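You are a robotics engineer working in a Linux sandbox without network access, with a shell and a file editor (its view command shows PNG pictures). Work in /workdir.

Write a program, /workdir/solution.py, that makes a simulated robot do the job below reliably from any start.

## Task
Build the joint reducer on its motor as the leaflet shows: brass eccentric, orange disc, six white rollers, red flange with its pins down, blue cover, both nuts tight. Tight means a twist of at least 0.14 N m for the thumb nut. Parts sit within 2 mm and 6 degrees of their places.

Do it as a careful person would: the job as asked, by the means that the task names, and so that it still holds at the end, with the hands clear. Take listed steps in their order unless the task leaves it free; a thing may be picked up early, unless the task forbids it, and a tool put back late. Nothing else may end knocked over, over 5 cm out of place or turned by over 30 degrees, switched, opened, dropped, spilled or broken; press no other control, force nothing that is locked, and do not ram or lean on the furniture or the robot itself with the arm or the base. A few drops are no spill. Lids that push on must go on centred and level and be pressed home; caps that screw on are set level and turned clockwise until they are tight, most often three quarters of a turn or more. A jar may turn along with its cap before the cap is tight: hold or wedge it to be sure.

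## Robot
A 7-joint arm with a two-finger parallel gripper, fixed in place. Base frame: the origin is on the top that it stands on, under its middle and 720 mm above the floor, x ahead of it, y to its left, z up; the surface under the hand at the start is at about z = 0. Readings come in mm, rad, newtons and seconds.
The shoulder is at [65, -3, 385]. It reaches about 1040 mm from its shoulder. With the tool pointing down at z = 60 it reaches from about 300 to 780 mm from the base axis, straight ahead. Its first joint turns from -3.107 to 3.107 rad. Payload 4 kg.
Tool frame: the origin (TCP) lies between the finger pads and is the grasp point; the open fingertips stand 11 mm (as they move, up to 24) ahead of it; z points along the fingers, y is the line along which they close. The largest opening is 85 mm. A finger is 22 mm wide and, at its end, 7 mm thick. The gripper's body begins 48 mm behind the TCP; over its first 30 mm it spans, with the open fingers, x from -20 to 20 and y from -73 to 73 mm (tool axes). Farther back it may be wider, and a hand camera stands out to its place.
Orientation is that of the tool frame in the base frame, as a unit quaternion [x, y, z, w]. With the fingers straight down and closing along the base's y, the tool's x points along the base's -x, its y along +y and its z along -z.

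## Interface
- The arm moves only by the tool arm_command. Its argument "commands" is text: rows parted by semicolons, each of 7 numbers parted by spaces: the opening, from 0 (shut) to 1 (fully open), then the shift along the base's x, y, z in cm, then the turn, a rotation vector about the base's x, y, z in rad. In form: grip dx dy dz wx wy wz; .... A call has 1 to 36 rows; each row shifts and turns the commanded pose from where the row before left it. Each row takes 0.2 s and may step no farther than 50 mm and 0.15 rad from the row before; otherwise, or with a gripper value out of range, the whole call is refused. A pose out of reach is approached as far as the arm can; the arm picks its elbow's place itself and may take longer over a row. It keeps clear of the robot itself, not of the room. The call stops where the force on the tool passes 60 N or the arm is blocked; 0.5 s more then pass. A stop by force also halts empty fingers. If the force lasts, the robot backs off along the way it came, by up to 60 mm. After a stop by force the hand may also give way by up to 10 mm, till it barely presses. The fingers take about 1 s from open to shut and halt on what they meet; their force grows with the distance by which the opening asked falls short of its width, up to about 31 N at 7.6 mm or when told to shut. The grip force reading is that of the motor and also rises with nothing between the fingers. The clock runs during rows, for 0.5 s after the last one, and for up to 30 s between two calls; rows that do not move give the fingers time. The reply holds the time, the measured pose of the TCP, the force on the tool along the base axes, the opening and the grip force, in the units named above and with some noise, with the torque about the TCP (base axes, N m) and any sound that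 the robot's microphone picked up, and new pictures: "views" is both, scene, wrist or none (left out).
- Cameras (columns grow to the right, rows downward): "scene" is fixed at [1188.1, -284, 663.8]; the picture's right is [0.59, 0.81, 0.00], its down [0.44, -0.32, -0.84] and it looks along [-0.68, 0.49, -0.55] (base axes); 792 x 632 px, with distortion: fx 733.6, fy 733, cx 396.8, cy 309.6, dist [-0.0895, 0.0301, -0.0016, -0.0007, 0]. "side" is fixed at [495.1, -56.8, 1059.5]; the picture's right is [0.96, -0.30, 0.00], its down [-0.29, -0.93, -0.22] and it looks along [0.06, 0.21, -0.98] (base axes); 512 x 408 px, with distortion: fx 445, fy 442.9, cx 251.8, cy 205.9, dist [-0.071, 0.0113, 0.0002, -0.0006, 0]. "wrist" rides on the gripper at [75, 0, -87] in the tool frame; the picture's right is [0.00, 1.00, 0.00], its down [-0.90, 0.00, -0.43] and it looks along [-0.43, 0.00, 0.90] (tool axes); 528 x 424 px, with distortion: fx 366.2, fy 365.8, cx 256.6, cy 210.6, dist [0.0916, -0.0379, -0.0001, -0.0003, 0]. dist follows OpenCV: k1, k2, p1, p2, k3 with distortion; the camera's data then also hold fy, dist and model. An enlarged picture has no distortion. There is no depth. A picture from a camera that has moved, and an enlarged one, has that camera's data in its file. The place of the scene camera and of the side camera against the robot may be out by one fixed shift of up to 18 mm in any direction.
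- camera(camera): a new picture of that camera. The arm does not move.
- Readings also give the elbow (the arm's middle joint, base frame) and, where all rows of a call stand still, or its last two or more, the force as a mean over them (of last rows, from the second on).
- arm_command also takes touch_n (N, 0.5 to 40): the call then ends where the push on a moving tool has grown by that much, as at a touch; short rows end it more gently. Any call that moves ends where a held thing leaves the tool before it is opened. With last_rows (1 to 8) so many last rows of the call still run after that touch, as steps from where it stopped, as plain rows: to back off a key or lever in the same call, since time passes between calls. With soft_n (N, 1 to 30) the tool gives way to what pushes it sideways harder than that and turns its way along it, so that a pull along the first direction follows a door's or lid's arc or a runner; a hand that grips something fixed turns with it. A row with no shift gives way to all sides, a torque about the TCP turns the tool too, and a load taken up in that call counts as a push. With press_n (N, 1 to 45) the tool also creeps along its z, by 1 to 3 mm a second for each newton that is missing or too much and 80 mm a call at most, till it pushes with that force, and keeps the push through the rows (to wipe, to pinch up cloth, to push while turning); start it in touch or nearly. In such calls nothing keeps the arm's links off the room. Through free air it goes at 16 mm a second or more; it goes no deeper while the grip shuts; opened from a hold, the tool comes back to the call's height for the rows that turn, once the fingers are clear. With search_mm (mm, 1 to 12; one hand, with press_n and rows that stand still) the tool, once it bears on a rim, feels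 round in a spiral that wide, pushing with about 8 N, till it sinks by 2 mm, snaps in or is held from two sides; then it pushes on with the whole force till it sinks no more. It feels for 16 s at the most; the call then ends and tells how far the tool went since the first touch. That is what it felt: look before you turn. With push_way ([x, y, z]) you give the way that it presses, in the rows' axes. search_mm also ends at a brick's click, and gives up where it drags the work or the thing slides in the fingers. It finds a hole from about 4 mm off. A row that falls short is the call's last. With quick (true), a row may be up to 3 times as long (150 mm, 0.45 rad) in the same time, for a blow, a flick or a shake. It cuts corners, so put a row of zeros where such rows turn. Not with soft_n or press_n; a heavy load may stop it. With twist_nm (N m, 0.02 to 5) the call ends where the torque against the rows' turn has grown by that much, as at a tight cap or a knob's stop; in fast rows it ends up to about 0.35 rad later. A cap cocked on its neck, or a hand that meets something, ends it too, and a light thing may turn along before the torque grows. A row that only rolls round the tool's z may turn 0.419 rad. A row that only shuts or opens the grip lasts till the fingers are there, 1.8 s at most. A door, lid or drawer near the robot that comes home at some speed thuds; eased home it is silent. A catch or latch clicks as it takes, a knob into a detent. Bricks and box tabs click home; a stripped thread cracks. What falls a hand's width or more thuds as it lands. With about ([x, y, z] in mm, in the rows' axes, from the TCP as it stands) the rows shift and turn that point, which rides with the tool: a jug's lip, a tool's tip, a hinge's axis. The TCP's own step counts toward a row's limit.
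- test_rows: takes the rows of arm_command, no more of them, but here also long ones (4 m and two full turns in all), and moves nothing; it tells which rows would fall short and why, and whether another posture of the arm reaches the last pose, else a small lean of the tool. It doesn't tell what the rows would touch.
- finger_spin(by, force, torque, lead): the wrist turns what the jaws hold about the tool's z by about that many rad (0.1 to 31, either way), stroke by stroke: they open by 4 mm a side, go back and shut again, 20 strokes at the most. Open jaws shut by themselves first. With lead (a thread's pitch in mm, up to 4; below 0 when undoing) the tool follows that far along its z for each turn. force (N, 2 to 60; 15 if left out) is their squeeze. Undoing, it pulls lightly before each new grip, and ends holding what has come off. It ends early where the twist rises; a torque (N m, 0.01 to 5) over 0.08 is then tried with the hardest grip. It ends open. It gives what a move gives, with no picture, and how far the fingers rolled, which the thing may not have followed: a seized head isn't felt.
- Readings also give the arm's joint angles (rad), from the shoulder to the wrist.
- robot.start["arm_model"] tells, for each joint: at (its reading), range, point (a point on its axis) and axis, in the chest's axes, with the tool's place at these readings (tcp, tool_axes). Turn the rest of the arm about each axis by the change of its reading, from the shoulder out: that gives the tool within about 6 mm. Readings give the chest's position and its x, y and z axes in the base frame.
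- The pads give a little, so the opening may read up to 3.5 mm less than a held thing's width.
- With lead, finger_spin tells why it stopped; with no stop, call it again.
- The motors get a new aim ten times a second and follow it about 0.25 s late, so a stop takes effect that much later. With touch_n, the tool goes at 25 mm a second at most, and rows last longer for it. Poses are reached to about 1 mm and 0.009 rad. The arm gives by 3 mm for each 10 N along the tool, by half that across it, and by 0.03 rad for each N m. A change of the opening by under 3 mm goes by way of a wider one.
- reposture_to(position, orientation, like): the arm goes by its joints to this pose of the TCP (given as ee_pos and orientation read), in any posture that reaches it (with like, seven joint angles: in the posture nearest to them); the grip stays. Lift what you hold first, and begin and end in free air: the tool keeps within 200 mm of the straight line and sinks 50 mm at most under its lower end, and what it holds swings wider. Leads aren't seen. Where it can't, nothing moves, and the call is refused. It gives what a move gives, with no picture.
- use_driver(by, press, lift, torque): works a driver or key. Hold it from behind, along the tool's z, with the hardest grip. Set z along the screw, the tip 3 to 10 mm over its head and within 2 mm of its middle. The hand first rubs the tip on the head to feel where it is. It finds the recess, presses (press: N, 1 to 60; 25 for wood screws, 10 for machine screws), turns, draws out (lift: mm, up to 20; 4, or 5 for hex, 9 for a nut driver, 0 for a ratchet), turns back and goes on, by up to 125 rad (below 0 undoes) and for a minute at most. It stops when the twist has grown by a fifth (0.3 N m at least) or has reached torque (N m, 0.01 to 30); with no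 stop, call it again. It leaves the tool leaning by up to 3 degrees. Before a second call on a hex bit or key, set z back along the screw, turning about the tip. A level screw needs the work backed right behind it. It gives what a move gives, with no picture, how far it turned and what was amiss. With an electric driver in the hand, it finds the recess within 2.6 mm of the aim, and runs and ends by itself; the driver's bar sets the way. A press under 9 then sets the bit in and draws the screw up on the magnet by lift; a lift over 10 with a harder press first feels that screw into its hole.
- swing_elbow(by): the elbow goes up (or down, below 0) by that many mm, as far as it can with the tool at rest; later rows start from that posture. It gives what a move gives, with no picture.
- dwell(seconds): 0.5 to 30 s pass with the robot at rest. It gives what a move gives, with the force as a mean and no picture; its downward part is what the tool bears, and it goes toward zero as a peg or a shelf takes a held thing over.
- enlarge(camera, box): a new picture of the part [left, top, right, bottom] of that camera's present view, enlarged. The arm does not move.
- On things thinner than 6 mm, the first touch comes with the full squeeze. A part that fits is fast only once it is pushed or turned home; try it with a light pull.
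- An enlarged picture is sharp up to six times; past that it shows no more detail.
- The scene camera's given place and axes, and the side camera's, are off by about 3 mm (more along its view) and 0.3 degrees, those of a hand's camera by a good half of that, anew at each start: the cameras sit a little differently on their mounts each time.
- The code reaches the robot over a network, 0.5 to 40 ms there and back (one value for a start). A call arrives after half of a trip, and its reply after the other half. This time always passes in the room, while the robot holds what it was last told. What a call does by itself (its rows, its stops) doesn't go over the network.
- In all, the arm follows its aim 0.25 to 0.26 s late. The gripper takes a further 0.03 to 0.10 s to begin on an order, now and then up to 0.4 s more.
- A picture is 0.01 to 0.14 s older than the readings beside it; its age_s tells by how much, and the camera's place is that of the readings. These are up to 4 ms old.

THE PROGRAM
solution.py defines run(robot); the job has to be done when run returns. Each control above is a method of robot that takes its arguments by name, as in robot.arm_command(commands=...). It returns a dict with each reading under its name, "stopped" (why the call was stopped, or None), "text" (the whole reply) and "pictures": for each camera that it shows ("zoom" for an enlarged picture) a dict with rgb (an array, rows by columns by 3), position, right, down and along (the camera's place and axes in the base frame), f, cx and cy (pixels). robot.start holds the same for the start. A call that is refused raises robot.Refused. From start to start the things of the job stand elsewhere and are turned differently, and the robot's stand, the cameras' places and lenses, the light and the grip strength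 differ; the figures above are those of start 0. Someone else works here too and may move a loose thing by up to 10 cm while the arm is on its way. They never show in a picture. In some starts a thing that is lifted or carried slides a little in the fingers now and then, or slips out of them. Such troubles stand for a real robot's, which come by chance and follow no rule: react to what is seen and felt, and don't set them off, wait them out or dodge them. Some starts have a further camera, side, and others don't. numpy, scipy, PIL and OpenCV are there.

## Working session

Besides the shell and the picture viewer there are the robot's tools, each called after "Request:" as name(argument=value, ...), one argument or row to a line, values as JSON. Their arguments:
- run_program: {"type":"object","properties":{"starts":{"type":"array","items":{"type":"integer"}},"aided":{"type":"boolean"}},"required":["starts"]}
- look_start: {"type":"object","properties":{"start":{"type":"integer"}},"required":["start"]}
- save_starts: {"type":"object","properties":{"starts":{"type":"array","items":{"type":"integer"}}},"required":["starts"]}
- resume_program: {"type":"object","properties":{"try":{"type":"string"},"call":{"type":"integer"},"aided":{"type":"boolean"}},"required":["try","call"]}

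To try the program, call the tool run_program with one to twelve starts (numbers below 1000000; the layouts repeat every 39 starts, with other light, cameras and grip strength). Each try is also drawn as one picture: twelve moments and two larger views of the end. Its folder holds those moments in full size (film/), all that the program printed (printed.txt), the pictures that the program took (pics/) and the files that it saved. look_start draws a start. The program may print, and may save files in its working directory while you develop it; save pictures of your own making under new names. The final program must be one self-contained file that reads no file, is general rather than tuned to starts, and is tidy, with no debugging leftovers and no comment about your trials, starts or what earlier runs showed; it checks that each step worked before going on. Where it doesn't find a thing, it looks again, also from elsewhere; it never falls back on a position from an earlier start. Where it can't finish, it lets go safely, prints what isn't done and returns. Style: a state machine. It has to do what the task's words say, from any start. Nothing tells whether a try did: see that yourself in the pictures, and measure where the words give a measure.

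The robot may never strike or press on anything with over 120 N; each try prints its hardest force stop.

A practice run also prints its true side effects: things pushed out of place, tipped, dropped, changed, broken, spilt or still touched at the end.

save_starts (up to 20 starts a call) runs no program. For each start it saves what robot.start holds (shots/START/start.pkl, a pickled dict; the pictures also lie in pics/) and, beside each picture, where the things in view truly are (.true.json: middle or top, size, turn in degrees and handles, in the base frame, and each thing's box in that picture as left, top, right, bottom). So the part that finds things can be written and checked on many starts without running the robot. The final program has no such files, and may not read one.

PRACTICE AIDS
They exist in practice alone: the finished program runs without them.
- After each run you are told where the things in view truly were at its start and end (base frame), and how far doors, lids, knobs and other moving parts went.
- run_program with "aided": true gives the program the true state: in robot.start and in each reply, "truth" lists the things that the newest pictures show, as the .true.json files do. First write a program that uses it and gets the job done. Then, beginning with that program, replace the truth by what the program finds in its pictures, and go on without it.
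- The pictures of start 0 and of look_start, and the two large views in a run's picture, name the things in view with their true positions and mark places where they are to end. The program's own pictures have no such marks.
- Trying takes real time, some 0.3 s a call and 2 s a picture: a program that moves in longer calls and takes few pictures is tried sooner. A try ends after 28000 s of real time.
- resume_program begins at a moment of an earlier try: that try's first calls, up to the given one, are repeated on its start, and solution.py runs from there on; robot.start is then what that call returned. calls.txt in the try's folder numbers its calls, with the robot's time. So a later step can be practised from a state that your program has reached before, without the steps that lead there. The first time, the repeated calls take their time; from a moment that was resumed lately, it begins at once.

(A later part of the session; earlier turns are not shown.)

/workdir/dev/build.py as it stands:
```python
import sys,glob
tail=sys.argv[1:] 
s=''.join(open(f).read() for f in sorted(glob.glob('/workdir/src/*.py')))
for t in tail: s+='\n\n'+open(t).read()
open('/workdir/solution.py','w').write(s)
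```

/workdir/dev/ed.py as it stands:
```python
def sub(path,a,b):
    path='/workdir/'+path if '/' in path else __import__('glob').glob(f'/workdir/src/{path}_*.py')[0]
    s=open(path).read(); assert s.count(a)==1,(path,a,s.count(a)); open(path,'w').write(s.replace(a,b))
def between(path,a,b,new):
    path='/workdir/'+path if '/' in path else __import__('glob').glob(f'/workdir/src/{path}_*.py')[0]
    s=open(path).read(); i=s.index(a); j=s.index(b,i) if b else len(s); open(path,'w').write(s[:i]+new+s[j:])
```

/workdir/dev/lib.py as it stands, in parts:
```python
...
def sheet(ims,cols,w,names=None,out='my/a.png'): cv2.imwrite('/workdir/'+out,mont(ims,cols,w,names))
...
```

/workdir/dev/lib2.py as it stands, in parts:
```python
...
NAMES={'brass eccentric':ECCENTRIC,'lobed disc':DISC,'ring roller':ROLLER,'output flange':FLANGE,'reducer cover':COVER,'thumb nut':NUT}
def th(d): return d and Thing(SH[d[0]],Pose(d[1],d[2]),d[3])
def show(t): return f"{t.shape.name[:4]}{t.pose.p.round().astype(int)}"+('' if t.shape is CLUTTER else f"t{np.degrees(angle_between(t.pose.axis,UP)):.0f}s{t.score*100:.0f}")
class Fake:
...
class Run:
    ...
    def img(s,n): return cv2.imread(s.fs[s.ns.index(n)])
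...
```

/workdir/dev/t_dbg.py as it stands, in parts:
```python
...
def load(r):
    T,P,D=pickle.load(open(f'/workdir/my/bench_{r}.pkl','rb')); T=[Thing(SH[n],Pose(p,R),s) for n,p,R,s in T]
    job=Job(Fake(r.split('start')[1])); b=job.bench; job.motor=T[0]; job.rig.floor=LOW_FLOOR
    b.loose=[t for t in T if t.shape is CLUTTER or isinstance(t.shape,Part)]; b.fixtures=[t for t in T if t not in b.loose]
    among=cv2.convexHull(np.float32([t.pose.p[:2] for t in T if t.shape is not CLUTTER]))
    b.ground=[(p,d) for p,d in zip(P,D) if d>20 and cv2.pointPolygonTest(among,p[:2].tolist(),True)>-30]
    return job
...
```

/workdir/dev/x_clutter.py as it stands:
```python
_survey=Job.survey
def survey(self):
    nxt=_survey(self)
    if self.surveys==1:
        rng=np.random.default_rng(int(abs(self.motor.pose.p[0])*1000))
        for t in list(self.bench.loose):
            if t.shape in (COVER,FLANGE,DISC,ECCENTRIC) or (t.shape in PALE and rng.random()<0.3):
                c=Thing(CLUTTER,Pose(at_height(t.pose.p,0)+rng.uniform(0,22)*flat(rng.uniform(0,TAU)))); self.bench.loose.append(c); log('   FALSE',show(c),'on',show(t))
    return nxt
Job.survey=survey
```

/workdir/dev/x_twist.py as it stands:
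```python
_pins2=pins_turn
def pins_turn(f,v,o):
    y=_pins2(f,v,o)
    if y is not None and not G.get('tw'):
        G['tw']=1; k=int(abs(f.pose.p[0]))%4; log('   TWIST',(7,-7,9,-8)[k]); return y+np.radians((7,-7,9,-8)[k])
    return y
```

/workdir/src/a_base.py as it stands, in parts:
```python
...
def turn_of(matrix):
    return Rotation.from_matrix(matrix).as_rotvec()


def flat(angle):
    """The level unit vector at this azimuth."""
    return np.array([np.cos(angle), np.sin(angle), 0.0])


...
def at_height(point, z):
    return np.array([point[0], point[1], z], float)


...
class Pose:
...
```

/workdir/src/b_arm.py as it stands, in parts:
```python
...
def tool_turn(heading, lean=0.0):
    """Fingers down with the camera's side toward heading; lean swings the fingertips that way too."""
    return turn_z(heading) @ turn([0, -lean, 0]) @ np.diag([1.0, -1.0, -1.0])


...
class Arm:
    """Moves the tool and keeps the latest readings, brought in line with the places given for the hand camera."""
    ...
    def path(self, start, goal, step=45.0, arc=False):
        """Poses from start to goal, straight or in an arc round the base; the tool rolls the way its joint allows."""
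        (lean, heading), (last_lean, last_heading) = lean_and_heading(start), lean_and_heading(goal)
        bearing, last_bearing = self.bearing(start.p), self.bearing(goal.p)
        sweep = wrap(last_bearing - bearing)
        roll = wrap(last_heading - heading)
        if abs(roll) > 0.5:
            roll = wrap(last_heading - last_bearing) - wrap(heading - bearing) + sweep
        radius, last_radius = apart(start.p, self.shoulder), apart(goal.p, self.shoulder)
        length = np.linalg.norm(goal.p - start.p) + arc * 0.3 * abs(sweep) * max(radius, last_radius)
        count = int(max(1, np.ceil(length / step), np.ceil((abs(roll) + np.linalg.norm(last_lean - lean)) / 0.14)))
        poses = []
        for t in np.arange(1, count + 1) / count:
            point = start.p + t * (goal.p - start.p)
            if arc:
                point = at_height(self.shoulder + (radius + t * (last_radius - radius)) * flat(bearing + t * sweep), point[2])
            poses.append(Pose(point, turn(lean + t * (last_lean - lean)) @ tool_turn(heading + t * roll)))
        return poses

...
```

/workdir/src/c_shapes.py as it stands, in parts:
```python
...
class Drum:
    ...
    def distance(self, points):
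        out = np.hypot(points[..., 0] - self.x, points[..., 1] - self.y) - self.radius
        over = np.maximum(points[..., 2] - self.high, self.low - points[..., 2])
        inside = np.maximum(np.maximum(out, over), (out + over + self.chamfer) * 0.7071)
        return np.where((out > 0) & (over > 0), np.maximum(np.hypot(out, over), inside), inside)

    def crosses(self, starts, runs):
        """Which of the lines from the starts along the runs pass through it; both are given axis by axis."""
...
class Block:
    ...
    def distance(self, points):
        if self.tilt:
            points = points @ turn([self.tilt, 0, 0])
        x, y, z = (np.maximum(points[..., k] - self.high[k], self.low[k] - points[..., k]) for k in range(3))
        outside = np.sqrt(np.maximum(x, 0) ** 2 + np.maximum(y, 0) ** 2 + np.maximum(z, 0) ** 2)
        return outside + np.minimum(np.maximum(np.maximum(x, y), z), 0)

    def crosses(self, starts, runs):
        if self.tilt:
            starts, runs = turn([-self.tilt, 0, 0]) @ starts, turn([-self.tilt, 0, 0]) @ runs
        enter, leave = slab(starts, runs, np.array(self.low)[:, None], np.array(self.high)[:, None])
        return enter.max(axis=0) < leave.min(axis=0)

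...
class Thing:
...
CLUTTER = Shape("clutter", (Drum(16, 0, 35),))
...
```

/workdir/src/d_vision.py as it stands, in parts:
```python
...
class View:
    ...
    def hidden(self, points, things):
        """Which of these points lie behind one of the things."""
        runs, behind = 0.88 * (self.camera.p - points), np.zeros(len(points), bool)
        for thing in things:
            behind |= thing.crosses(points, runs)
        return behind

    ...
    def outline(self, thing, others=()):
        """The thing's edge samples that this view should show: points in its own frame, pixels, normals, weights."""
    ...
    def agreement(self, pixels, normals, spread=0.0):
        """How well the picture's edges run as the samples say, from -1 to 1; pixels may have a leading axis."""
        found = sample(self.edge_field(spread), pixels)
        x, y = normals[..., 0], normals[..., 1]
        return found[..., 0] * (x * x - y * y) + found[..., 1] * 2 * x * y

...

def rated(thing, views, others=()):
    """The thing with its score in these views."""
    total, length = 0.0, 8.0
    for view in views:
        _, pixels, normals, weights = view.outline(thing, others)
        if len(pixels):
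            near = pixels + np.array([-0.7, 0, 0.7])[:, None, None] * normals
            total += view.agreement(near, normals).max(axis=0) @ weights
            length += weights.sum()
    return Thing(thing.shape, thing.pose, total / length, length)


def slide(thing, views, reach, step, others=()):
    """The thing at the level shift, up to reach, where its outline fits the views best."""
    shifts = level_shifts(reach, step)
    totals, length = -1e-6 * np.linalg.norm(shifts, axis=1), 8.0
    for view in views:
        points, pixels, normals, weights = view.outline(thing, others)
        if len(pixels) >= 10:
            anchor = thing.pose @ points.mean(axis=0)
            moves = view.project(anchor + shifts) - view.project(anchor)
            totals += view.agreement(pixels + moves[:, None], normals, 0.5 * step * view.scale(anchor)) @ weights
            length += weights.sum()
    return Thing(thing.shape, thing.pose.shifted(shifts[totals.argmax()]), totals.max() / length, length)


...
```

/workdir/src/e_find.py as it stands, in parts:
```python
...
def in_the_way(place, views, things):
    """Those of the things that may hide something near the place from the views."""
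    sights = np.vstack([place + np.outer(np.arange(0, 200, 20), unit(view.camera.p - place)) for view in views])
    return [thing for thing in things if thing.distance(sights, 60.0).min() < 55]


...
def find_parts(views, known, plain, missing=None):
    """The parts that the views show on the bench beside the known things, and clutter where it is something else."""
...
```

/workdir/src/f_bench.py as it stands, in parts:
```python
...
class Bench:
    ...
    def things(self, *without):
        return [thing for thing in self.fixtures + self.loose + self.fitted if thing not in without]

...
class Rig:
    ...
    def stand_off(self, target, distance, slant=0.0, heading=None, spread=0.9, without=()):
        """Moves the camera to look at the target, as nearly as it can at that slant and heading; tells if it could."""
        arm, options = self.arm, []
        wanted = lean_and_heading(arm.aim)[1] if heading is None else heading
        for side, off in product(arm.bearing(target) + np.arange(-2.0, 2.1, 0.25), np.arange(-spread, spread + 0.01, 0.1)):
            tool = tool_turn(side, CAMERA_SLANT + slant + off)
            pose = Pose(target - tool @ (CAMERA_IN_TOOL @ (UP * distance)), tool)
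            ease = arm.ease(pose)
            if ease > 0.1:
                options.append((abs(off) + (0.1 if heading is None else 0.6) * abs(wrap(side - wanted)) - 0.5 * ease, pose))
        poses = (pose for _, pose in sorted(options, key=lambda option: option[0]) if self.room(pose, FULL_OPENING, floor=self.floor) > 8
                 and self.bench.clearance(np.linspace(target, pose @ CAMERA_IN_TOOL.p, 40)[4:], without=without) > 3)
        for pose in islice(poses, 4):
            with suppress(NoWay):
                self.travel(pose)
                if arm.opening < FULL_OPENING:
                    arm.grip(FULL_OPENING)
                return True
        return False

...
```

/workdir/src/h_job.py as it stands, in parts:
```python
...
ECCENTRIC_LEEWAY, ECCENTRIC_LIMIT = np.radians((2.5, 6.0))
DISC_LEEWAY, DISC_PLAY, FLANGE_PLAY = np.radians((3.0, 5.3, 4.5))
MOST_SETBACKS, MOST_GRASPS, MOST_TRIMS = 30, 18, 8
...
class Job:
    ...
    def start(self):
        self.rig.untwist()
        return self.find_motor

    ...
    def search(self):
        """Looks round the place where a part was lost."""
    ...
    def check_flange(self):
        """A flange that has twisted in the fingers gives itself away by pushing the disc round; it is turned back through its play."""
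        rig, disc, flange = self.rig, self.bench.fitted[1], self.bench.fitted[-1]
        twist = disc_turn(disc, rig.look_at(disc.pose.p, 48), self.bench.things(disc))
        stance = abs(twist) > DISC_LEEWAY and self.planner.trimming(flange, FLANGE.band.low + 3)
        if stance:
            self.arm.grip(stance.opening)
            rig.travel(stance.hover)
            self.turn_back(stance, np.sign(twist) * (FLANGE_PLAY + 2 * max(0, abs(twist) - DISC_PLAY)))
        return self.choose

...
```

```bash
cd /workdir/dev && export OMP_NUM_THREADS=1 OPENBLAS_NUM_THREADS=1 && python3 - <<'E'
from ed import *
between('d','def rated(','def slide(','''def rated(thing, views, others=()):
    """The thing with its score in these views; edges that all run one way, as the bench's do, do not make a part."""
    total, crosswise, length = 0.0, 0.0, 8.0
    for view in views:
        _, pixels, normals, weights = view.outline(thing, others)
        if len(pixels):
            near = pixels + np.array([-0.7, 0, 0.7])[:, None, None] * normals
            support = view.agreement(near, normals).max(axis=0) * weights
            total, length = total + support.sum(), length + weights.sum()
            crosswise += np.linalg.eigvalsh(normals.T * np.maximum(support, 0) @ normals)[0]
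    if isinstance(thing.shape, Part):
        total = min(total, 8 * crosswise)
    return Thing(thing.shape, thing.pose, total / length, length)


''')
sub('d','''        """Which of these points lie behind one of the things."""
        runs, behind = 0.88 * (self.camera.p - points), np.zeros(len(points), bool)
        for thing in things:
            behind |= thing.crosses(points, runs)
''','''        """Which of these points lie behind one of the things whose shape is known."""
        runs, behind = 0.88 * (self.camera.p - points), np.zeros(len(points), bool)
        for thing in things:
            behind |= thing.shape is not CLUTTER and thing.crosses(points, runs)
''')
sub('e','''    return [thing for thing in things if thing.distance(sights, 60.0).min() < 55]''',
'''    return [thing for thing in things if thing.shape is not CLUTTER and thing.distance(sights, 60.0).min() < 55]''')
sub('f','''        arm, options = self.arm, []
        wanted =''','''        arm, options, without = self.arm, [], [*without, *(thing for thing in self.bench.loose if thing.shape is CLUTTER)]
        wanted =''')
sub('b','''        length = np.linalg.norm(goal.p - start.p) + arc * 0.3 * abs(sweep) * max(radius, last_radius)
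''','''        way = goal.p - start.p
        length = np.linalg.norm((last_radius - radius, sweep * max(radius, last_radius), way[2]) if arc else way)
''')
sub('b','''            point = start.p + t * (goal.p - start.p)''','''            point = start.p + t * way''')
E
cat > t_steps.py <<'E'
from lib2 import *
arm=Arm(Fake(0)); rng=np.random.default_rng(0); worst=[0,0]
def rp():
    b=rng.uniform(-np.pi,np.pi); return Pose(at_height(arm.shoulder+rng.uniform(100,950)*flat(b),rng.uniform(0,400)),tool_turn(b+rng.uniform(-3,3),rng.uniform(-1,1.3)))
for i in range(1500):
    a,b=rp(),rp(); P=[a]+arm.path(a,b,arc=i%4>0)
    worst=np.maximum(worst,np.max([(np.linalg.norm(y.p-x.p),np.linalg.norm(turn_of(y.R@x.R.T))) for x,y in zip(P,P[1:])],axis=0))
print(worst)
E
python3 t_steps.py
cat > t_resurvey.py <<'E'
from lib2 import *
from multiprocessing import Pool
def one(run):
    R=Run(run); k=[i for i,s in enumerate(R.states) if s['state']=='survey'][0]; a,b=R.states[k],R.states[k+1]
    V=[R[n] for n in R.between(a['n'],b['n'])]; F=[th(d) for d in b['fix']]; truth=[t for v in V for t in v.truth]
    T=find_parts(V,F,R.tint); real=[t for t in T if any(NAMES.get(x['name']) is t.shape and np.linalg.norm(t.pose.p-x['centre'])<8 for x in truth)]
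    return f'{run} real {len(real)} min {min(t.score for t in real):.2f} '+' '.join(show(t) for t in T if t not in real)
with Pool(2) as p: print(*p.map(one,[os.path.basename(f) for a in sys.argv[1:] for f in sorted(glob.glob(f'/workdir/runs/{a}_*'))]),sep='\n')
E
python3 t_resurvey.py 036 037; cd ..; grep -v "stock\|choose\|recover" runs/037_start408/log.txt | grep -n "" | sed -n '40,66p' | cut -c1-170; grep -v "stock\|choose\|recover" runs/037_start411/log.txt | sed -n '6,40p' | cut -c1-170
```

```text
[44.98  0.14]
036_start402 real 12 min 0.69 roll[185 310   9]t65s56 clut[245 243   0] clut[191 229   0]
037_start408 real 12 min 0.77 roll[229 304  10]t75s54 clut[140 227   0] clut[294 243   0] clut[241 228   0]
037_start409 real 12 min 0.70 roll[186 306   7]t101s55 clut[244 243   0] clut[190 228   0]
037_start410 real 12 min 0.55 roll[162 259  12]t52s56 roll[ 708 -383   10]t70s41 clut[117 201   0] clut[172 177   0]
037_start411 real 12 min 0.63 roll[ 84 248  10]t68s69 clut[143 189   0] clut[ -8 218   0]
037_start412 real 12 min 0.74 roll[284 261   9]t65s50 clut[191 178   0] clut[343 194   0] clut[191 229   0] clut[284 177   0]
037_start413 real 12 min 0.69 roll[129 304  11]t74s64 clut[140 228   0] clut[195 242   0]
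40:90-94 [1] inspect 1s !!! Trouble: there is no disc where one was seen
41:   ident [97] disc[758 199  19]t28s41 d [ -9.1 -16.9   3.6] err[ -5.8 -14.3  -3.1] truetilt 0
42:94-97 [1] inspect 1s !!! Trouble: there is no disc where one was seen
43:   ident [101, 99] disc[ 229 -136   25]t47s59 d [ -8.  -10.1   1.5] err[-535.5 -349.2    2.6] truetilt 0
44:97-102 [1] inspect 2s 
45:102-102 [1] plan 2s 
46:102-102 [1] make_room 0s drag disc[ 229 -136   25]t47s59 [ 31.8 -31.8   0. ] lean17
47:      107 arm_command {'push_way': [0, 0, -1], 'press_n': 6} p [ 227.7 -137.    55. ] w 0.0 | 
48:102-110 [1] drag 0s 
49:110-115 [1] search 0s 
50:115-144 [1] survey 4s moto[624 256   0]t0s100 leaf[697 453   0]t0s77 leaf[ 93 484   0]t0s84 peg [442 290   0]t0s83 disc[768 183   0]t0s83 ground6248
51:   ident [148, 146] disc[764 215  23]t0s82 d [-0.1  0.3  0.2] err[0.5 1.6 0.6] truetilt 0
52:144-149 [1] inspect 1s 
53:149-149 [1] plan 1s seat=False lean15 m1.75 w54 o63 h[14.3 -0.  14.7]
54:   held 156 [14.2 -0.2 15.3] d [-0.1 -0.5 -0.3] [-0.1 -0.8  0.2] s0.71 w54.5 err[1.  1.1 0.5] truetilt 0
55:149-157 [1] pick 0s 
56:   held 159 [14.2 -0.2 15.3] d [ 0.  0. -0.] [-0.   0.  -0.1] s0.67 w54.5 err[-1.7  2.7 -0.3] truetilt 1
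57:      163 arm_command {'touch_n': 3} p [575.7   2.1  23.4] w 54.5 |  stopped in row 4: the force on the tool changed by as much as was asked; the commanded pose now li
58:157-165 [1] set_down 0s 
59:   ident [170, 168] disc[585   0   5]t0s80 d [ 0.6  0.2 -0.2] err[-1.9  2.2  0.3] truetilt 0
60:165-171 [1] inspect 1s 
61:171-171 [1] plan 0s seat=True lean0 m1.52 w54 o63 h[ 2.5  0.  17.6]
62:   held 181 [ 3.2 -0.3 17.8] d [ 0.1 -0.7 -0.4] [-0.4 -1.   0. ] s0.74 w54.2 err[-0.9  2.1  0.3] truetilt 0
63:171-182 [1] pick 0s 
64:   held 184 [ 3.3  0.4 18.2] d [0.1 0.7 0.4] [ 0.4 -4.4  0.3] s0.66 w54.2 err[-2.2 -0.2  0.5] truetilt 3
65:   held 186 [ 3.4  0.4 18.1] d [ 0.1 -0.  -0.2] [0.3 0.1 0.1] s0.67 w54.2 err[-2.7 -0.5  0.7] truetilt 1
66:182-186 [1] carry 1s 
   FALSE clut[752 382   0] on cove[760 379   6]t0s88
   FALSE clut[644 260   0] on disc[644 260  23]t0s86
   FALSE clut[506 314   0] on flan[527 310  20]t0s83
   FALSE clut[533 107   0] on ecce[539 109   6]t0s73
   FALSE clut[598 351   0] on nut[603 352  10]t0s70
   FALSE clut[338  24   0] on roll[347  35  10]t0s64
   FALSE clut[211 226   0] on roll[211 227   9]t0s65
   ident [46, 44] ecce[543 109   9]t82s38 d [ 3.7 -0.   2.9] err[ 3.8 -1.3  3.1] truetilt 0
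42-46 [0] inspect 2s !!! Trouble: there is no eccentric where one was seen
46-50 [0] search 2s 
50-54 [0] search_motor 0s 
54-82 [0] survey 8s moto[474 204   0]t0s100 leaf[444 409   0]t0s76 leaf[-57 431   0]t0s82 peg [309 214   0]t0s78 disc[637 229   0]t0s65 ground4997
82-86 [0] search_motor 0s 
86-114 [0] survey 14s moto[474 204   0]t0s100 leaf[444 409   0]t0s76 leaf[-57 431   0]t0s82 peg [309 214   0]t0s78 disc[637 229   0]t0s65 ground10437
114-118 [0] search_motor 0s 
118-148 [0] survey 14s moto[474 204   0]t0s100 leaf[444 409   0]t0s76 leaf[-57 431   0]t0s82 peg [309 214   0]t0s78 disc[637 229   0]t0s65 ground13621
   ident [152, 150] ecce[537 108   5]t0s73 d [-0.9 -0.5 -0.7] err[-1.6 -2.1 -1.3] truetilt 0
148-153 [0] inspect 1s 
153-153 [0] plan 0s seat=True lean0 m1.75 w18 o27 h[ 0.   0.  21.9]
153-160 [0] pick 0s !!! Trouble: the fingers did not get the eccentric
   ident [166, 164] ecce[532 117   9]t92s3 d [-5.4  8.7  3. ] err[50.  22.6  3. ] truetilt 0
161-166 [0] inspect 1s !!! Trouble: there is no eccentric where one was seen
166-170 [0] search 1s 
170-174 [0] search_motor 0s 
174-203 [0] survey 4s moto[474 204   0]t0s100 leaf[444 409   0]t0s76 leaf[-57 431   0]t0s82 peg [309 214   0]t0s78 disc[637 229   0]t0s65 ground16522
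   ident [208, 206] ecce[481  93   6]t0s65 d [-0.6  0.5 -1. ] err[-1.4 -1.1  0. ] truetilt 0
203-209 [0] inspect 1s 
209-209 [0] plan 0s seat=True lean0 m1.51 w18 o27 h[ 0.   0.  21.9]
   held 219 [-0.5  0.5 22.1] d [-0.3  0.5 -0.1] [-0.   0.   0.8] s0.69 w17.6 err[-1.2 -1.2 -0.7] truetilt 0
209-220 [0] pick 0s 
   held 222 [-0.4  0.5 22. ] d [ 0.1  0.  -0.1] [-0.  -0.   0.4] s0.74 w17.6 err[-1.6 -1.3 -0.3] truetilt 0
220-222 [0] carry 0s 
      225 arm_command {'touch_n': 8} p [478.1 205.2 115.7] w 17.9 |  stopped in row 4: the force on the tool changed by as much as was asked; the commanded pose now lies 
      226 arm_command {'push_way': [0, 0, -1], 'press_n': 12, 'search_mm': 3} p [477.3 204.1  96.6] w 17.5 |  stopped in row 3: it sank and bears again, or is held from t
222-227 [0] insert 0s [-0.9 -1.3 -3.2]
```

```bash
cd /workdir/dev && grep -h "shaft.*D" ../runs/03[26]*/log.txt | tr '\n' ';'; echo; grep -H "ident.*\(roll\|nut\)" ../runs/0{26,27,28,29,3}*/log.txt | python3 -c "
import sys,re,numpy as np
for l in sys.stdin:
    m=re.search(r'err\[(.*?)\]',l); s=int(re.search(r's(-?\d+) d',l).group(1))
    if not m or np.linalg.norm(np.array(m.group(1).split(),float))>25: print(l[8:20],re.search(r'\] (\w+\[.*?s-?\d+)',l).group(1),end='; ')
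"; python3 - <<'E'
from ed import *
sub('h','np.radians((3.0, 5.3, 4.5))','np.radians((1.5, 5.3, 4.5))')
sub('h','np.sign(twist) * (FLANGE_PLAY + 2 * max(0, abs(twist) - DISC_PLAY))','np.sign(twist) * (min(1.5 * abs(twist), FLANGE_PLAY) + 2 * max(0, abs(twist) - DISC_PLAY))')
E
cd .. && python3 dev/build.py dev/hooks.py dev/x_twist.py dev/x_clutter.py
```

```text
   shaft 637 D0.0 true ;   shaft 530 D0.5 true -0,-0;   shaft 628 D0.3 true 0,0;   shaft 493 D0.3 true 0,0;   shaft 342 D0.1 true 0,0;
026_start305 roll[599 286   7]t90s3; 026_start312 roll[543 115   7]t88s1; 027_start314 roll[496 159   7]t90s21; 027_start314 roll[533 422  12]t33s34; 028_start308 nut[322 115  14]t53s36; 028_start308 roll[220 193  12]t45s30; 028_start317 roll[680  79  10]t0s73; 028_start317 roll[286 260   6]t83s23; 028_start317 roll[236 248  10]t49s44; 028_start317 roll[ 782 -466    7]t89s4; 028_start317 nut[287 261  13]t87s25; 028_start317 roll[692 246  15]t103s28; 028_start317 roll[240 262   9]t74s44; 028_start317 roll[237 249  12]t50s44; 028_start317 roll[ 783 -478    7]t92s5; 028_start317 roll[286 262   7]t92s39; 028_start317 nut[691 224  20]t72s34; 028_start317 roll[242 262  10]t65s36; 029_start353 roll[550 391   7]t90s2; 029_start356 roll[663  79  10]t0s73; 029_start362 roll[162 502  12]t51s1; 029_start373 roll[631 248  14]t93s35; 029_start377 nut[537 382  15]t33s7; 030_start354 roll[394  56   7]t92s2; 031_start351 roll[265 294   7]t90s70; 031_start351 roll[576  22  10]t0s70; 031_start378 roll[534  -8   7]t88s1; 032_start32/ nut[ 119 -182   12]t68s24; 032_start359 nut[418 232  11]t82s9; 032_start359 roll[524 355   7]t90s72; 032_start359 roll[528 400   7]t90s68; 032_start359 roll[585 143  10]t0s71; 032_start364 nut[ 100 -181   16]t37s36; 032_start366 roll[216 215   7]t90s1; 036_start402 roll[632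 388   7]t90s1; 037_start408 roll[489  76   7]t91s2; 037_start409 nut[188 310  25]t91s30; 037_start409 roll[195 317  11]t60s31; 037_start410 roll[400   3  13]t101s28; 037_start410 nut[176 258  12]t76s18; 037_start410 roll[138 299  10]t46s32; 037_start410 roll[ 710 -388    8]t92s25; 037_start412 roll[285 259   5]t87s30; 
```

Request:
run_program(
  starts=[413,409,410,414,415,416],
  aided=true,
)

```text
start 413: the program ran to its end; ended at 1187 s after 619 calls; force stops 0; side effects: none; picture: runs/038_start413/film.png
truly, at the start (base frame, mm): brass eccentric middle [790.0, 302.0, 6.0], turned 151.0 degrees; lobed disc middle [699.0, 323.0, 22.0], turned 12.0 degrees; ring roller middle [612.0, 297.0, 10.0], turned 79.0 degrees; ring roller middle [413.0, 371.0, 10.0], turned 27.0 degrees; ring roller middle [487.0, 396.0, 10.0], turned 166.0 degrees; ring roller middle [524.0, 396.0, 10.0], turned -57.0 degrees; ring roller middle [293.0, 375.0, 10.0], turned 85.0 degrees; ring roller middle [516.0, 327.0, 7.0], turned 7.0 degrees; output flange middle [727.0, 403.0, 20.0], turned -91.0 degrees; reducer cover middle [645.0, 115.0, 9.0], turned 136.0 degrees; thumb nut middle [324.0, 446.0, 13.0], turned 118.0 degrees; thumb nut middle [333.0, 148.0, 13.0], turned -163.0 degrees; peg holder middle [360.0, 265.0, 8.0], turned 0.0 degrees; power connector middle [195.0, 240.0, 11.0], turned -5.0 degrees
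truly, at the end (base frame, mm): brass eccentric middle [527.0, 255.0, 78.0], turned -2.0 degrees; lobed disc middle [525.0, 255.0, 77.0], turned -5.0 degrees; ring roller middle [492.0, 255.0, 82.0], turned -25.0 degrees; ring roller middle [508.0, 284.0, 82.0], turned 47.0 degrees; ring roller middle [542.0, 226.0, 82.0], turned 48.0 degrees; ring roller middle [508.0, 226.0, 82.0], turned 35.0 degrees; ring roller middle [558.0, 255.0, 82.0], turned -19.0 degrees; ring roller middle [541.0, 284.0, 82.0], turned 93.0 degrees; output flange middle [525.0, 255.0, 95.0], turned 143.0 degrees; reducer cover middle [525.0, 255.0, 101.0], turned 119.0 degrees; thumb nut middle [558.0, 255.0, 111.0], turned 89.0 degrees; thumb nut middle [492.0, 255.0, 111.0], turned 144.0 degrees; disc holder middle [699.0, 292.0, 11.0], turned -3.0 degrees; peg holder middle [360.0, 265.0, 8.0], turned 0.0 degrees; reducer leaflet middle [591.0, 560.0, 133.0], turned -1.0 degrees
The reducer is built.
calls 619 cpu 109 0:make_room:t get at the eccentric 4:inspect:ler where one was seen 7:inspect:ler where one was seen

start 409: the program ran to its end; ended at 958 s after 451 calls; force stops 0; side effects: none; picture: runs/038_start409/film.png
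truly, at the start (base frame, mm): brass eccentric middle [651.0, 336.0, 6.0], turned 150.0 degrees; lobed disc middle [735.0, 361.0, 22.0], turned 10.0 degrees; ring roller middle [621.0, 118.0, 10.0], turned 123.0 degrees; ring roller middle [318.0, 325.0, 10.0], turned 148.0 degrees; ring roller middle [285.0, 304.0, 10.0], turned 87.0 degrees; ring roller middle [588.0, 349.0, 10.0], turned -143.0 degrees; ring roller middle [322.0, 286.0, 10.0], turned 96.0 degrees; ring roller middle [531.0, 124.0, 10.0], turned -150.0 degrees; output flange middle [455.0, 366.0, 20.0], turned 86.0 degrees; reducer cover middle [788.0, 497.0, 9.0], turned -76.0 degrees; thumb nut middle [628.0, 191.0, 13.0], turned -119.0 degrees; thumb nut middle [413.0, 226.0, 22.0], turned -21.0 degrees; peg holder middle [403.0, 144.0, 8.0], turned 32.0 degrees
truly, at the end (base frame, mm): brass eccentric middle [577.0, 255.0, 78.0], turned 1.0 degrees; lobed disc middle [576.0, 255.0, 77.0], turned 3.0 degrees; ring roller middle [592.0, 227.0, 82.0], turned 67.0 degrees; ring roller middle [591.0, 284.0, 82.0], turned 61.0 degrees; ring roller middle [558.0, 284.0, 82.0], turned 87.0 degrees; ring roller middle [542.0, 255.0, 82.0], turned 68.0 degrees; ring roller middle [608.0, 255.0, 82.0], turned 81.0 degrees; ring roller middle [558.0, 227.0, 82.0], turned 91.0 degrees; output flange middle [575.0, 255.0, 95.0], turned 2.0 degrees; reducer cover middle [575.0, 256.0, 101.0], turned -180.0 degrees; thumb nut middle [542.0, 255.0, 111.0], turned 112.0 degrees; thumb nut middle [608.0, 255.0, 111.0], turned -61.0 degrees; disc holder middle [733.0, 330.0, 11.0], turned -5.0 degrees; peg holder middle [403.0, 144.0, 8.0], turned 32.0 degrees; reducer leaflet middle [490.0, 577.0, 133.0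], turned 1.0 degrees
The reducer is built.
calls 451 cpu 57 0:inspect:ric where one was seen

start 410: the program ran to its end; ended at 561 s after 450 calls; force stops 0; side effects: none; picture: runs/038_start410/film.png
truly, at the start (base frame, mm): brass eccentric middle [640.0, -184.0, 6.0], turned -117.0 degrees; lobed disc middle [493.0, -164.0, 22.0], turned -6.0 degrees; ring roller middle [392.0, 41.0, 10.0], turned -139.0 degrees; ring roller middle [435.0, 123.0, 10.0], turned 150.0 degrees; ring roller middle [205.0, 140.0, 10.0], turned -30.0 degrees; ring roller middle [315.0, -173.0, 10.0], turned 37.0 degrees; ring roller middle [241.0, -152.0, 10.0], turned 11.0 degrees; ring roller middle [555.0, 19.0, 10.0], turned 37.0 degrees; output flange middle [472.0, 37.0, 20.0], turned -176.0 degrees; reducer cover middle [697.0, -246.0, 9.0], turned 131.0 degrees; thumb nut middle [353.0, 234.0, 13.0], turned -125.0 degrees; thumb nut middle [146.0, 132.0, 13.0], turned -100.0 degrees; disc holder middle [483.0, -194.0, 11.0], turned -21.0 degrees
truly, at the end (base frame, mm): brass eccentric middle [412.0, -51.0, 78.0], turned -43.0 degrees; lobed disc middle [412.0, -53.0, 77.0], turned 99.0 degrees; ring roller middle [387.0, -26.0, 82.0], turned -47.0 degrees; ring roller middle [434.0, -73.0, 82.0], turned 104.0 degrees; ring roller middle [442.0, -41.0, 82.0], turned 87.0 degrees; ring roller middle [378.0, -58.0, 82.0], turned 68.0 degrees; ring roller middle [241.0, -152.0, 10.0], turned 11.0 degrees; ring roller middle [402.0, -81.0, 82.0], turned -58.0 degrees; output flange middle [472.0, 37.0, 20.0], turned -176.0 degrees; reducer cover middle [697.0, -246.0, 9.0], turned 131.0 degrees; thumb nut middle [353.0, 234.0, 13.0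], turned -125.0 degrees; thumb nut middle [146.0, 132.0, 13.0], turned -100.0 degrees
Not done: roller, flange, cover, nut, nut
calls 417 cpu 63 4:make_room:nnot get at the roller 4:carry:ped out of the fingers 7:make_room:nnot get at the roller 7:inspect:ler where one was seen 7:inspect:y there; nothing moved 7:inspect:y there; nothing moved 7:inspect:y there; nothing moved 7:inspect:y there; nothing moved 7:inspect:y there; nothing moved 7:inspect:y there; nothing moved 7:inspect:y there; nothing moved 7:inspect:y there; nothing moved 7:

start 414: the program ran to its end; ended at 1129 s after 560 calls; force stops 0; side effects: none; picture: runs/038_start414/film.png
truly, at the start (base frame, mm): brass eccentric middle [512.0, -272.0, 6.0], turned -99.0 degrees; lobed disc middle [642.0, -281.0, 22.0], turned -47.0 degrees; ring roller middle [395.0, -279.0, 10.0], turned 101.0 degrees; ring roller middle [406.0, -48.0, 19.0], turned 93.0 degrees; ring roller middle [570.0, -91.0, 10.0], turned 0.0 degrees; ring roller middle [298.0, -212.0, 10.0], turned -88.0 degrees; ring roller middle [548.0, -378.0, 10.0], turned 11.0 degrees; ring roller middle [612.0, -118.0, 10.0], turned -52.0 degrees; output flange middle [655.0, -162.0, 20.0], turned 11.0 degrees; reducer cover middle [752.0, -365.0, 9.0], turned -45.0 degrees; thumb nut middle [551.0, -30.0, 13.0], turned -167.0 degrees; thumb nut middle [213.0, -94.0, 13.0], turned 92.0 degrees; reducer leaflet middle [687.0, 32.0, 133.0], turned -43.0 degrees; peg holder middle [371.0, -67.0, 8.0], turned -45.0 degrees; plug-in relay middle [251.0, 117.0, 17.0], turned -39.0 degrees; power connector middle [237.0, 32.0, 11.0], turned -50.0 degrees
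truly, at the end (base frame, mm): brass eccentric middle [483.0, -193.0, 78.0], turned -43.0 degrees; lobed disc middle [481.0, -193.0, 77.0], turned 27.0 degrees; ring roller middle [457.0, -167.0, 82.0], turned -34.0 degrees; ring roller middle [513.0, -182.0, 82.0], turned -73.0 degrees; ring roller middle [472.0, -223.0, 82.0], turned 90.0 degrees; ring roller middle [449.0, -200.0, 82.0], turned 1.0 degrees; ring roller middle [490.0, -159.0, 82.0], turned -52.0 degrees; ring roller middle [504.0, -214.0, 82.0], turned -111.0 degrees; output flange middle [480.0, -191.0, 95.0], turned 99.0 degrees; reducer cover middle [481.0, -191.0, 101.0], turned -104.0 degrees; thumb nut middle [457.0, -168.0, 111.0], turned 122.0 degrees; thumb nut middle [504.0, -214.0, 111.0], turned 13.0 degrees; disc holder middle [615.0, -297.0, 11.0], turned -62.0 degrees; peg holder middle [371.0, -67.0, 8.0], turned -45.0 degrees; reducer leaflet middle [687.0, 32.0, 133.0], turned -43.0 degrees
The reducer is built.
calls 560 cpu 87 8:carry:ped out of the fingers 8:pick:the hand met something

start 415: the program ran to its end; ended at 1454 s after 672 calls; force stops 0; side effects: none; picture: runs/038_start415/film.png
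truly, at the start (base frame, mm): brass eccentric middle [417.0, 148.0, 9.0], turned 4.0 degrees; lobed disc middle [741.0, 339.0, 22.0], turned 21.0 degrees; ring roller middle [595.0, 391.0, 10.0], turned 67.0 degrees; ring roller middle [281.0, 132.0, 10.0], turned 65.0 degrees; ring roller middle [656.0, 349.0, 10.0], turned -160.0 degrees; ring roller middle [410.0, 259.0, 19.0], turned -172.0 degrees; ring roller middle [427.0, 106.0, 10.0], turned 113.0 degrees; ring roller middle [283.0, 344.0, 10.0], turned -75.0 degrees; output flange middle [768.0, 95.0, 20.0], turned -96.0 degrees; reducer cover middle [928.0, 406.0, 9.0], turned 124.0 degrees; thumb nut middle [626.0, 244.0, 21.0], turned -180.0 degrees; thumb nut middle [545.0, 151.0, 13.0], turned 27.0 degrees; plug-in relay middle [195.0, 310.0, 17.0], turned 6.0 degrees; power connector middle [245.0, 240.0, 11.0], turned -5.0 degrees; motor connector middle [190.0, 225.0, 11.0], turned 3.0 degrees; peg holder middle [421.0, 234.0, 8.0], turned 4.0 degrees
truly, at the end (base frame, mm): brass eccentric middle [577.0, 255.0, 78.0], turned 5.0 degrees; lobed disc middle [575.0, 255.0, 77.0], turned 8.0 degrees; ring roller middle [558.0, 227.0, 82.0], turned -156.0 degrees; ring roller middle [558.0, 284.0, 82.0], turned 33.0 degrees; ring roller middle [592.0, 284.0, 82.0], turned 97.0 degrees; ring roller middle [542.0, 255.0, 82.0], turned 69.0 degrees; ring roller middle [592.0, 226.0, 82.0], turned 40.0 degrees; ring roller middle [608.0, 255.0, 82.0], turned -76.0 degrees; output flange middle [575.0, 255.0, 95.0], turned 149.0 degrees; reducer cover middle [575.0, 255.0, 101.0], turned -180.0 degrees; thumb nut middle [608.0, 255.0, 111.0], turned 138.0 degrees; thumb nut middle [542.0, 255.0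, 111.0], turned -29.0 degrees; disc holder middle [746.0, 308.0, 11.0], turned 6.0 degrees; peg holder middle [421.0, 235.0, 8.0], turned 4.0 degrees; reducer leaflet middle [586.0, 565.0, 133.0], turned -3.0 degrees
The reducer is built.
calls 672 cpu 329 1:set_down:ped out of the fingers 6:make_room:nnot get at the roller 6:make_room:nnot get at the roller 6:inspect:ler where one was seen 6:make_room:nnot get at the roller 6:make_room:nnot get at the roller 10:make_room: cannot get at the nut 11:make_room: cannot get at the nut 11:make_room: cannot get at the nut 11:make_room: cannot get at the nut 11:inspect:nut where one was seen

start 416: the program ran to its end; ended at 1218 s after 669 calls; force stops 0; side effects: none; picture: runs/038_start416/film.png
truly, at the start (base frame, mm): brass eccentric middle [825.0, 235.0, 12.0], turned 24.0 degrees; lobed disc middle [665.0, 307.0, 22.0], turned 16.0 degrees; ring roller middle [541.0, 379.0, 10.0], turned -51.0 degrees; ring roller middle [219.0, 316.0, 10.0], turned -178.0 degrees; ring roller middle [589.0, 159.0, 10.0], turned 13.0 degrees; ring roller middle [392.0, 371.0, 10.0], turned 50.0 degrees; ring roller middle [398.0, 414.0, 10.0], turned 78.0 degrees; ring roller middle [623.0, 399.0, 10.0], turned -123.0 degrees; output flange middle [707.0, 133.0, 20.0], turned -4.0 degrees; reducer cover middle [823.0, 270.0, 9.0], turned 21.0 degrees; thumb nut middle [505.0, 133.0, 13.0], turned -31.0 degrees; thumb nut middle [471.0, 404.0, 13.0], turned -166.0 degrees; peg holder middle [360.0, 265.0, 8.0], turned 0.0 degrees; power connector middle [195.0, 240.0, 11.0], turned -5.0 degrees; plug-in relay middle [145.0, 310.0, 17.0], turned 6.0 degrees; reducer leaflet middle [506.0, 555.0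, 133.0], turned -5.0 degrees
truly, at the end (base frame, mm): brass eccentric middle [527.0, 255.0, 78.0], turned -5.0 degrees; lobed disc middle [527.0, 254.0, 77.0], turned 72.0 degrees; ring roller middle [492.0, 255.0, 82.0], turned 136.0 degrees; ring roller middle [508.0, 284.0, 82.0], turned -103.0 degrees; ring roller middle [509.0, 226.0, 82.0], turned 13.0 degrees; ring roller middle [558.0, 255.0, 82.0], turned 48.0 degrees; ring roller middle [541.0, 284.0, 82.0], turned -8.0 degrees; ring roller middle [541.0, 226.0, 82.0], turned -168.0 degrees; output flange middle [525.0, 255.0, 95.0], turned 0.0 degrees; reducer cover middle [525.0, 256.0, 101.0], turned 0.0 degrees; thumb nut middle [558.0, 255.0, 111.0], turned -77.0 degrees; thumb nut middle [492.0, 255.0, 111.0], turned 157.0 degrees; disc holder middle [667.0, 275.0, 11.0], turned 1.0 degrees; peg holder middle [360.0, 265.0, 8.0], turned 0.0 degrees; reducer leaflet middle [506.0, 555.0, 133.0], turned -5.0 degrees
The reducer is built.
calls 669 cpu 88 0:inspect:ric where one was seen 2:pick:did not get the roller 2:inspect:ler where one was seen 6:pick:ped out of the fingers 8:pick:ped out of the fingers
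```

```bash
cd /workdir; grep -n "" runs/038_start410/log.txt | grep -m1 -B22 -A12 "nothing moved" | cut -c1-260; tail -5 runs/038_start410/log.txt | cut -c1-200; grep -H " TWIST\|shaft" runs/038_*/log.txt | cut -c9-; grep -c UNTWIST runs/0{29,3}*/log.txt | grep -v ":1$"
```

```text
128:   stock + roll[142 297  10]t68s52  - 
129:283-289 [6] inspect 1s 
130:289-289 [6] plan 1s seat=True lean0 m1.46 w14 o23 h[ 0.  0. 27.]
131:   held 297 [-0.9  0.  26.9] d [-0.8  0.   0. ] [-0. -0.  0.] s0.54 w13.2 err[-0.7 -1.2 -0.1] truetilt 0
132:289-298 [6] pick 0s 
133:   held 300 [-0.9  0.1 26.8] d [ 0.   0.1 -0.1] [ 0.2  0.5 -0. ] s0.59 w13.2 err[ 0.4 -0.7  0.3] truetilt 1
134:298-300 [6] carry 1s 
135:300-304 [6] insert 0s [-0.2  0.1 -0.1]
136:   verify [-0.3 -0.3  0.7] yaw-0.0 s0.64 [64, 20, 12, 0, -1, -2, -4, -8, -8, 1] err[ 0.6 -0.5  0.7] truetilt 0
137:304-306 [7] verify 0s 
138:306-306 [7] choose 0s roll[ 241 -153   10]t0s72
139:   ident [311, 309] roll[ 241 -153   10]t0s73 d [0.  0.1 0.5] err[ 0.2 -0.6  0.5] truetilt 0
140:306-312 [7] inspect 1s 
141:312-312 [7] plan 7s 
142:312-312 [7] make_room 0s !!! Trouble: the fingers cannot get at the roller
143:312-312 [7] recover 0s 
144:312-312 [7] choose 0s roll[ -34 -165   10]t85s55
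145:   ident [316, 314] roll[ -39 -167   11]t52s26 d [-5.  -2.4  1.4] err[-280.   -15.4    1.3] truetilt 0
146:312-316 [7] inspect 1s !!! Trouble: there is no roller where one was seen
147:316-316 [7] recover 0s 
148:316-316 [7] choose 0s roll[142 297  10]t68s52
149:   UNTWIST [-259.6  273.    76.6] [-3.1  1.5  1.6  2.  -1.5  1.6  1.2]
150:316-321 [7] inspect 0s !!! Refused: it found no way there; nothing moved
151:321-321 [7] recover 0s 
152:321-321 [7] choose 0s roll[142 297  10]t68s52
153:   UNTWIST [-230.2  293.9  356. ] [-3.1  0.8  1.7  1.7 -0.8  1.6  0.9]
154:321-324 [7] inspect 0s !!! Refused: it found no way there; nothing moved
155:324-324 [7] recover 0s 
156:324-324 [7] choose 0s roll[142 297  10]t68s52
157:   UNTWIST [-222.6  295.8  374.1] [-3.1  0.7  1.6  1.6 -0.7  1.6  0.9]
158:324-327 [7] inspect 0s !!! Refused: it found no way there; nothing moved
159:327-327 [7] recover 0s 
160:327-327 [7] choose 0s roll[142 297  10]t68s52
161:   UNTWIST [-219.   296.4  376.8] [-3.1  0.7  1.6  1.6 -0.7  1.6  0.9]
162:327-330 [7] inspect 0s !!! Refused: it found no way there; nothing moved
   UNTWIST [-197.7  318.9  380.2] [-3.1  0.7  1.6  1.7 -0.6  1.5  0.9]
411-414 [7] park 0s !!! Refused: it found no way there; nothing moved
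414-414 [7] give_up 0s 
   UNTWIST [-198.2  319.8  379.2] [-3.1  0.7  1.6  1.7 -0.6  1.4  0.9]
414-417 [7] park 0s !!! Refused: it found no way there; nothing moved
_start409/log.txt:   shaft 298 2.9 true 2.8
_start409/log.txt:   shaft 310 1.7 true 2.8
_start409/log.txt:   TWIST -7
_start409/log.txt:   shaft 340 D3.3 true 3,6
_start413/log.txt:   shaft 430 -2.9 true -4.2
_start413/log.txt:   shaft 439 -0.6 true -1.2
_start413/log.txt:   TWIST 9
_start413/log.txt:   shaft 494 D-7.6 true -8,-10
_start414/log.txt:   shaft 292 4.6 true 5.0
_start414/log.txt:   shaft 302 4.0 true 4.0
_start414/log.txt:   shaft 311 2.3 true 2.0
_start414/log.txt:   TWIST -8
_start414/log.txt:   shaft 435 D-0.3 true 0,0
_start415/log.txt:   shaft 371 8.0 true 8.0
_start415/log.txt:   shaft 383 3.4 true 3.0
_start415/log.txt:   shaft 393 2.9 true 3.0
_start415/log.txt:   shaft 406 0.0 true -0.0
_start415/log.txt:   TWIST -7
_start415/log.txt:   shaft 442 D5.9 true 9,11
_start416/log.txt:   shaft 401 10.3 true 8.0
_start416/log.txt:   shaft 415 10.9 true 8.0
_start416/log.txt:   shaft 429 9.7 true 7.0
_start416/log.txt:   shaft 441 9.2 true 6.0
_start416/log.txt:   shaft 456 4.0 true 1.0
_start416/log.txt:   shaft 468 4.6 true 1.0
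_start416/log.txt:   shaft 480 2.9 true -3.0
_start416/log.txt:   shaft 493 -1.1 true -5.0
_start416/log.txt:   TWIST -7
_start416/log.txt:   shaft 581 D-0.8 true 0,0
runs/038_start410/log.txt:34
```

```bash
cd /workdir/dev && export OMP_NUM_THREADS=1 OPENBLAS_NUM_THREADS=1 && python3 - <<'E'
from lib2 import *
R=Run('038_start416'); R2=Run('038_start415'); R3=Run('038_start410')
ims=[R.img(n) for n in (401,456,480,493)]+[R2.img(406),R3.img(314)]
sheet([cv2.resize(i[62:362,114:414],None,fx=1.4,fy=1.4) for i in ims],3,420,['401','456','480','493','415:406','410:314'])
B=[];D=[]
for n in range(39):
    T=[t for f in glob.glob(f'/workdir/shots/{n}/pics/*.true.json') for t in (lambda j:j if isinstance(j,list) else j.get('things',[]))(json.load(open(f))) if t['name'] in NAMES]
    if T: B.append(max(abs(np.degrees(np.arctan2(t['centre'][1],t['centre'][0]-60))) for t in T))
print(np.round(sorted(B)))
E
grep -h "shaft" ../runs/0{26,27,28,29,31,32,36,37,38}*/log.txt | grep -v "D\|None\|\[\]" | awk 'NF==5{d=$3-$5; printf "%.1f ", d}'
```

```text
[ 36.  36.  38.  38.  40.  40.  41.  41.  42.  44.  45.  46.  47.  49.  50.  52.  52.  53.  55.  55.  57.  57.  57.  57.  57.  58.  59.  59.  60.  61.  61.  62.  63.  80.  86.  92.  92. 100. 102.]
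1.7 1.4 0.4 -0.2 -0.4 0.3 -0.5 -0.5 0.7 0.7 0.3 0.5 0.7 1.3 -0.1 -0.1 1.3 1.5 0.2 0.4 -0.2 0.3 -0.7 0.8 -0.9 -1.7 -0.2 0.5 -0.1 -0.3 -0.3 1.3 0.1 0.0 -0.6 0.0 -0.1 0.0 0.1 -1.3 -0.3 0.0 0.2 0.6 0.4 0.4 0.3 -0.6 0.1 -0.2 -0.7 1.2 0.3 0.3 -0.3 14.3 -0.3 0.6 1.1 -0.3 -0.6 0.0 1.7 0.1 0.6 1.2 0.2 -0.4 0.1 -0.2 -0.3 -0.3 0.7 0.7 0.7 0.7 0.1 -0.2 -1.6 0.4 -0.3 -1.1 -0.1 0.3 -0.8 0.1 -1.1 1.3 0.6 -0.4 0.0 0.3 0.0 0.4 -0.1 0.0 2.3 2.9 2.7 3.2 3.0 3.6 5.9 3.9 
```

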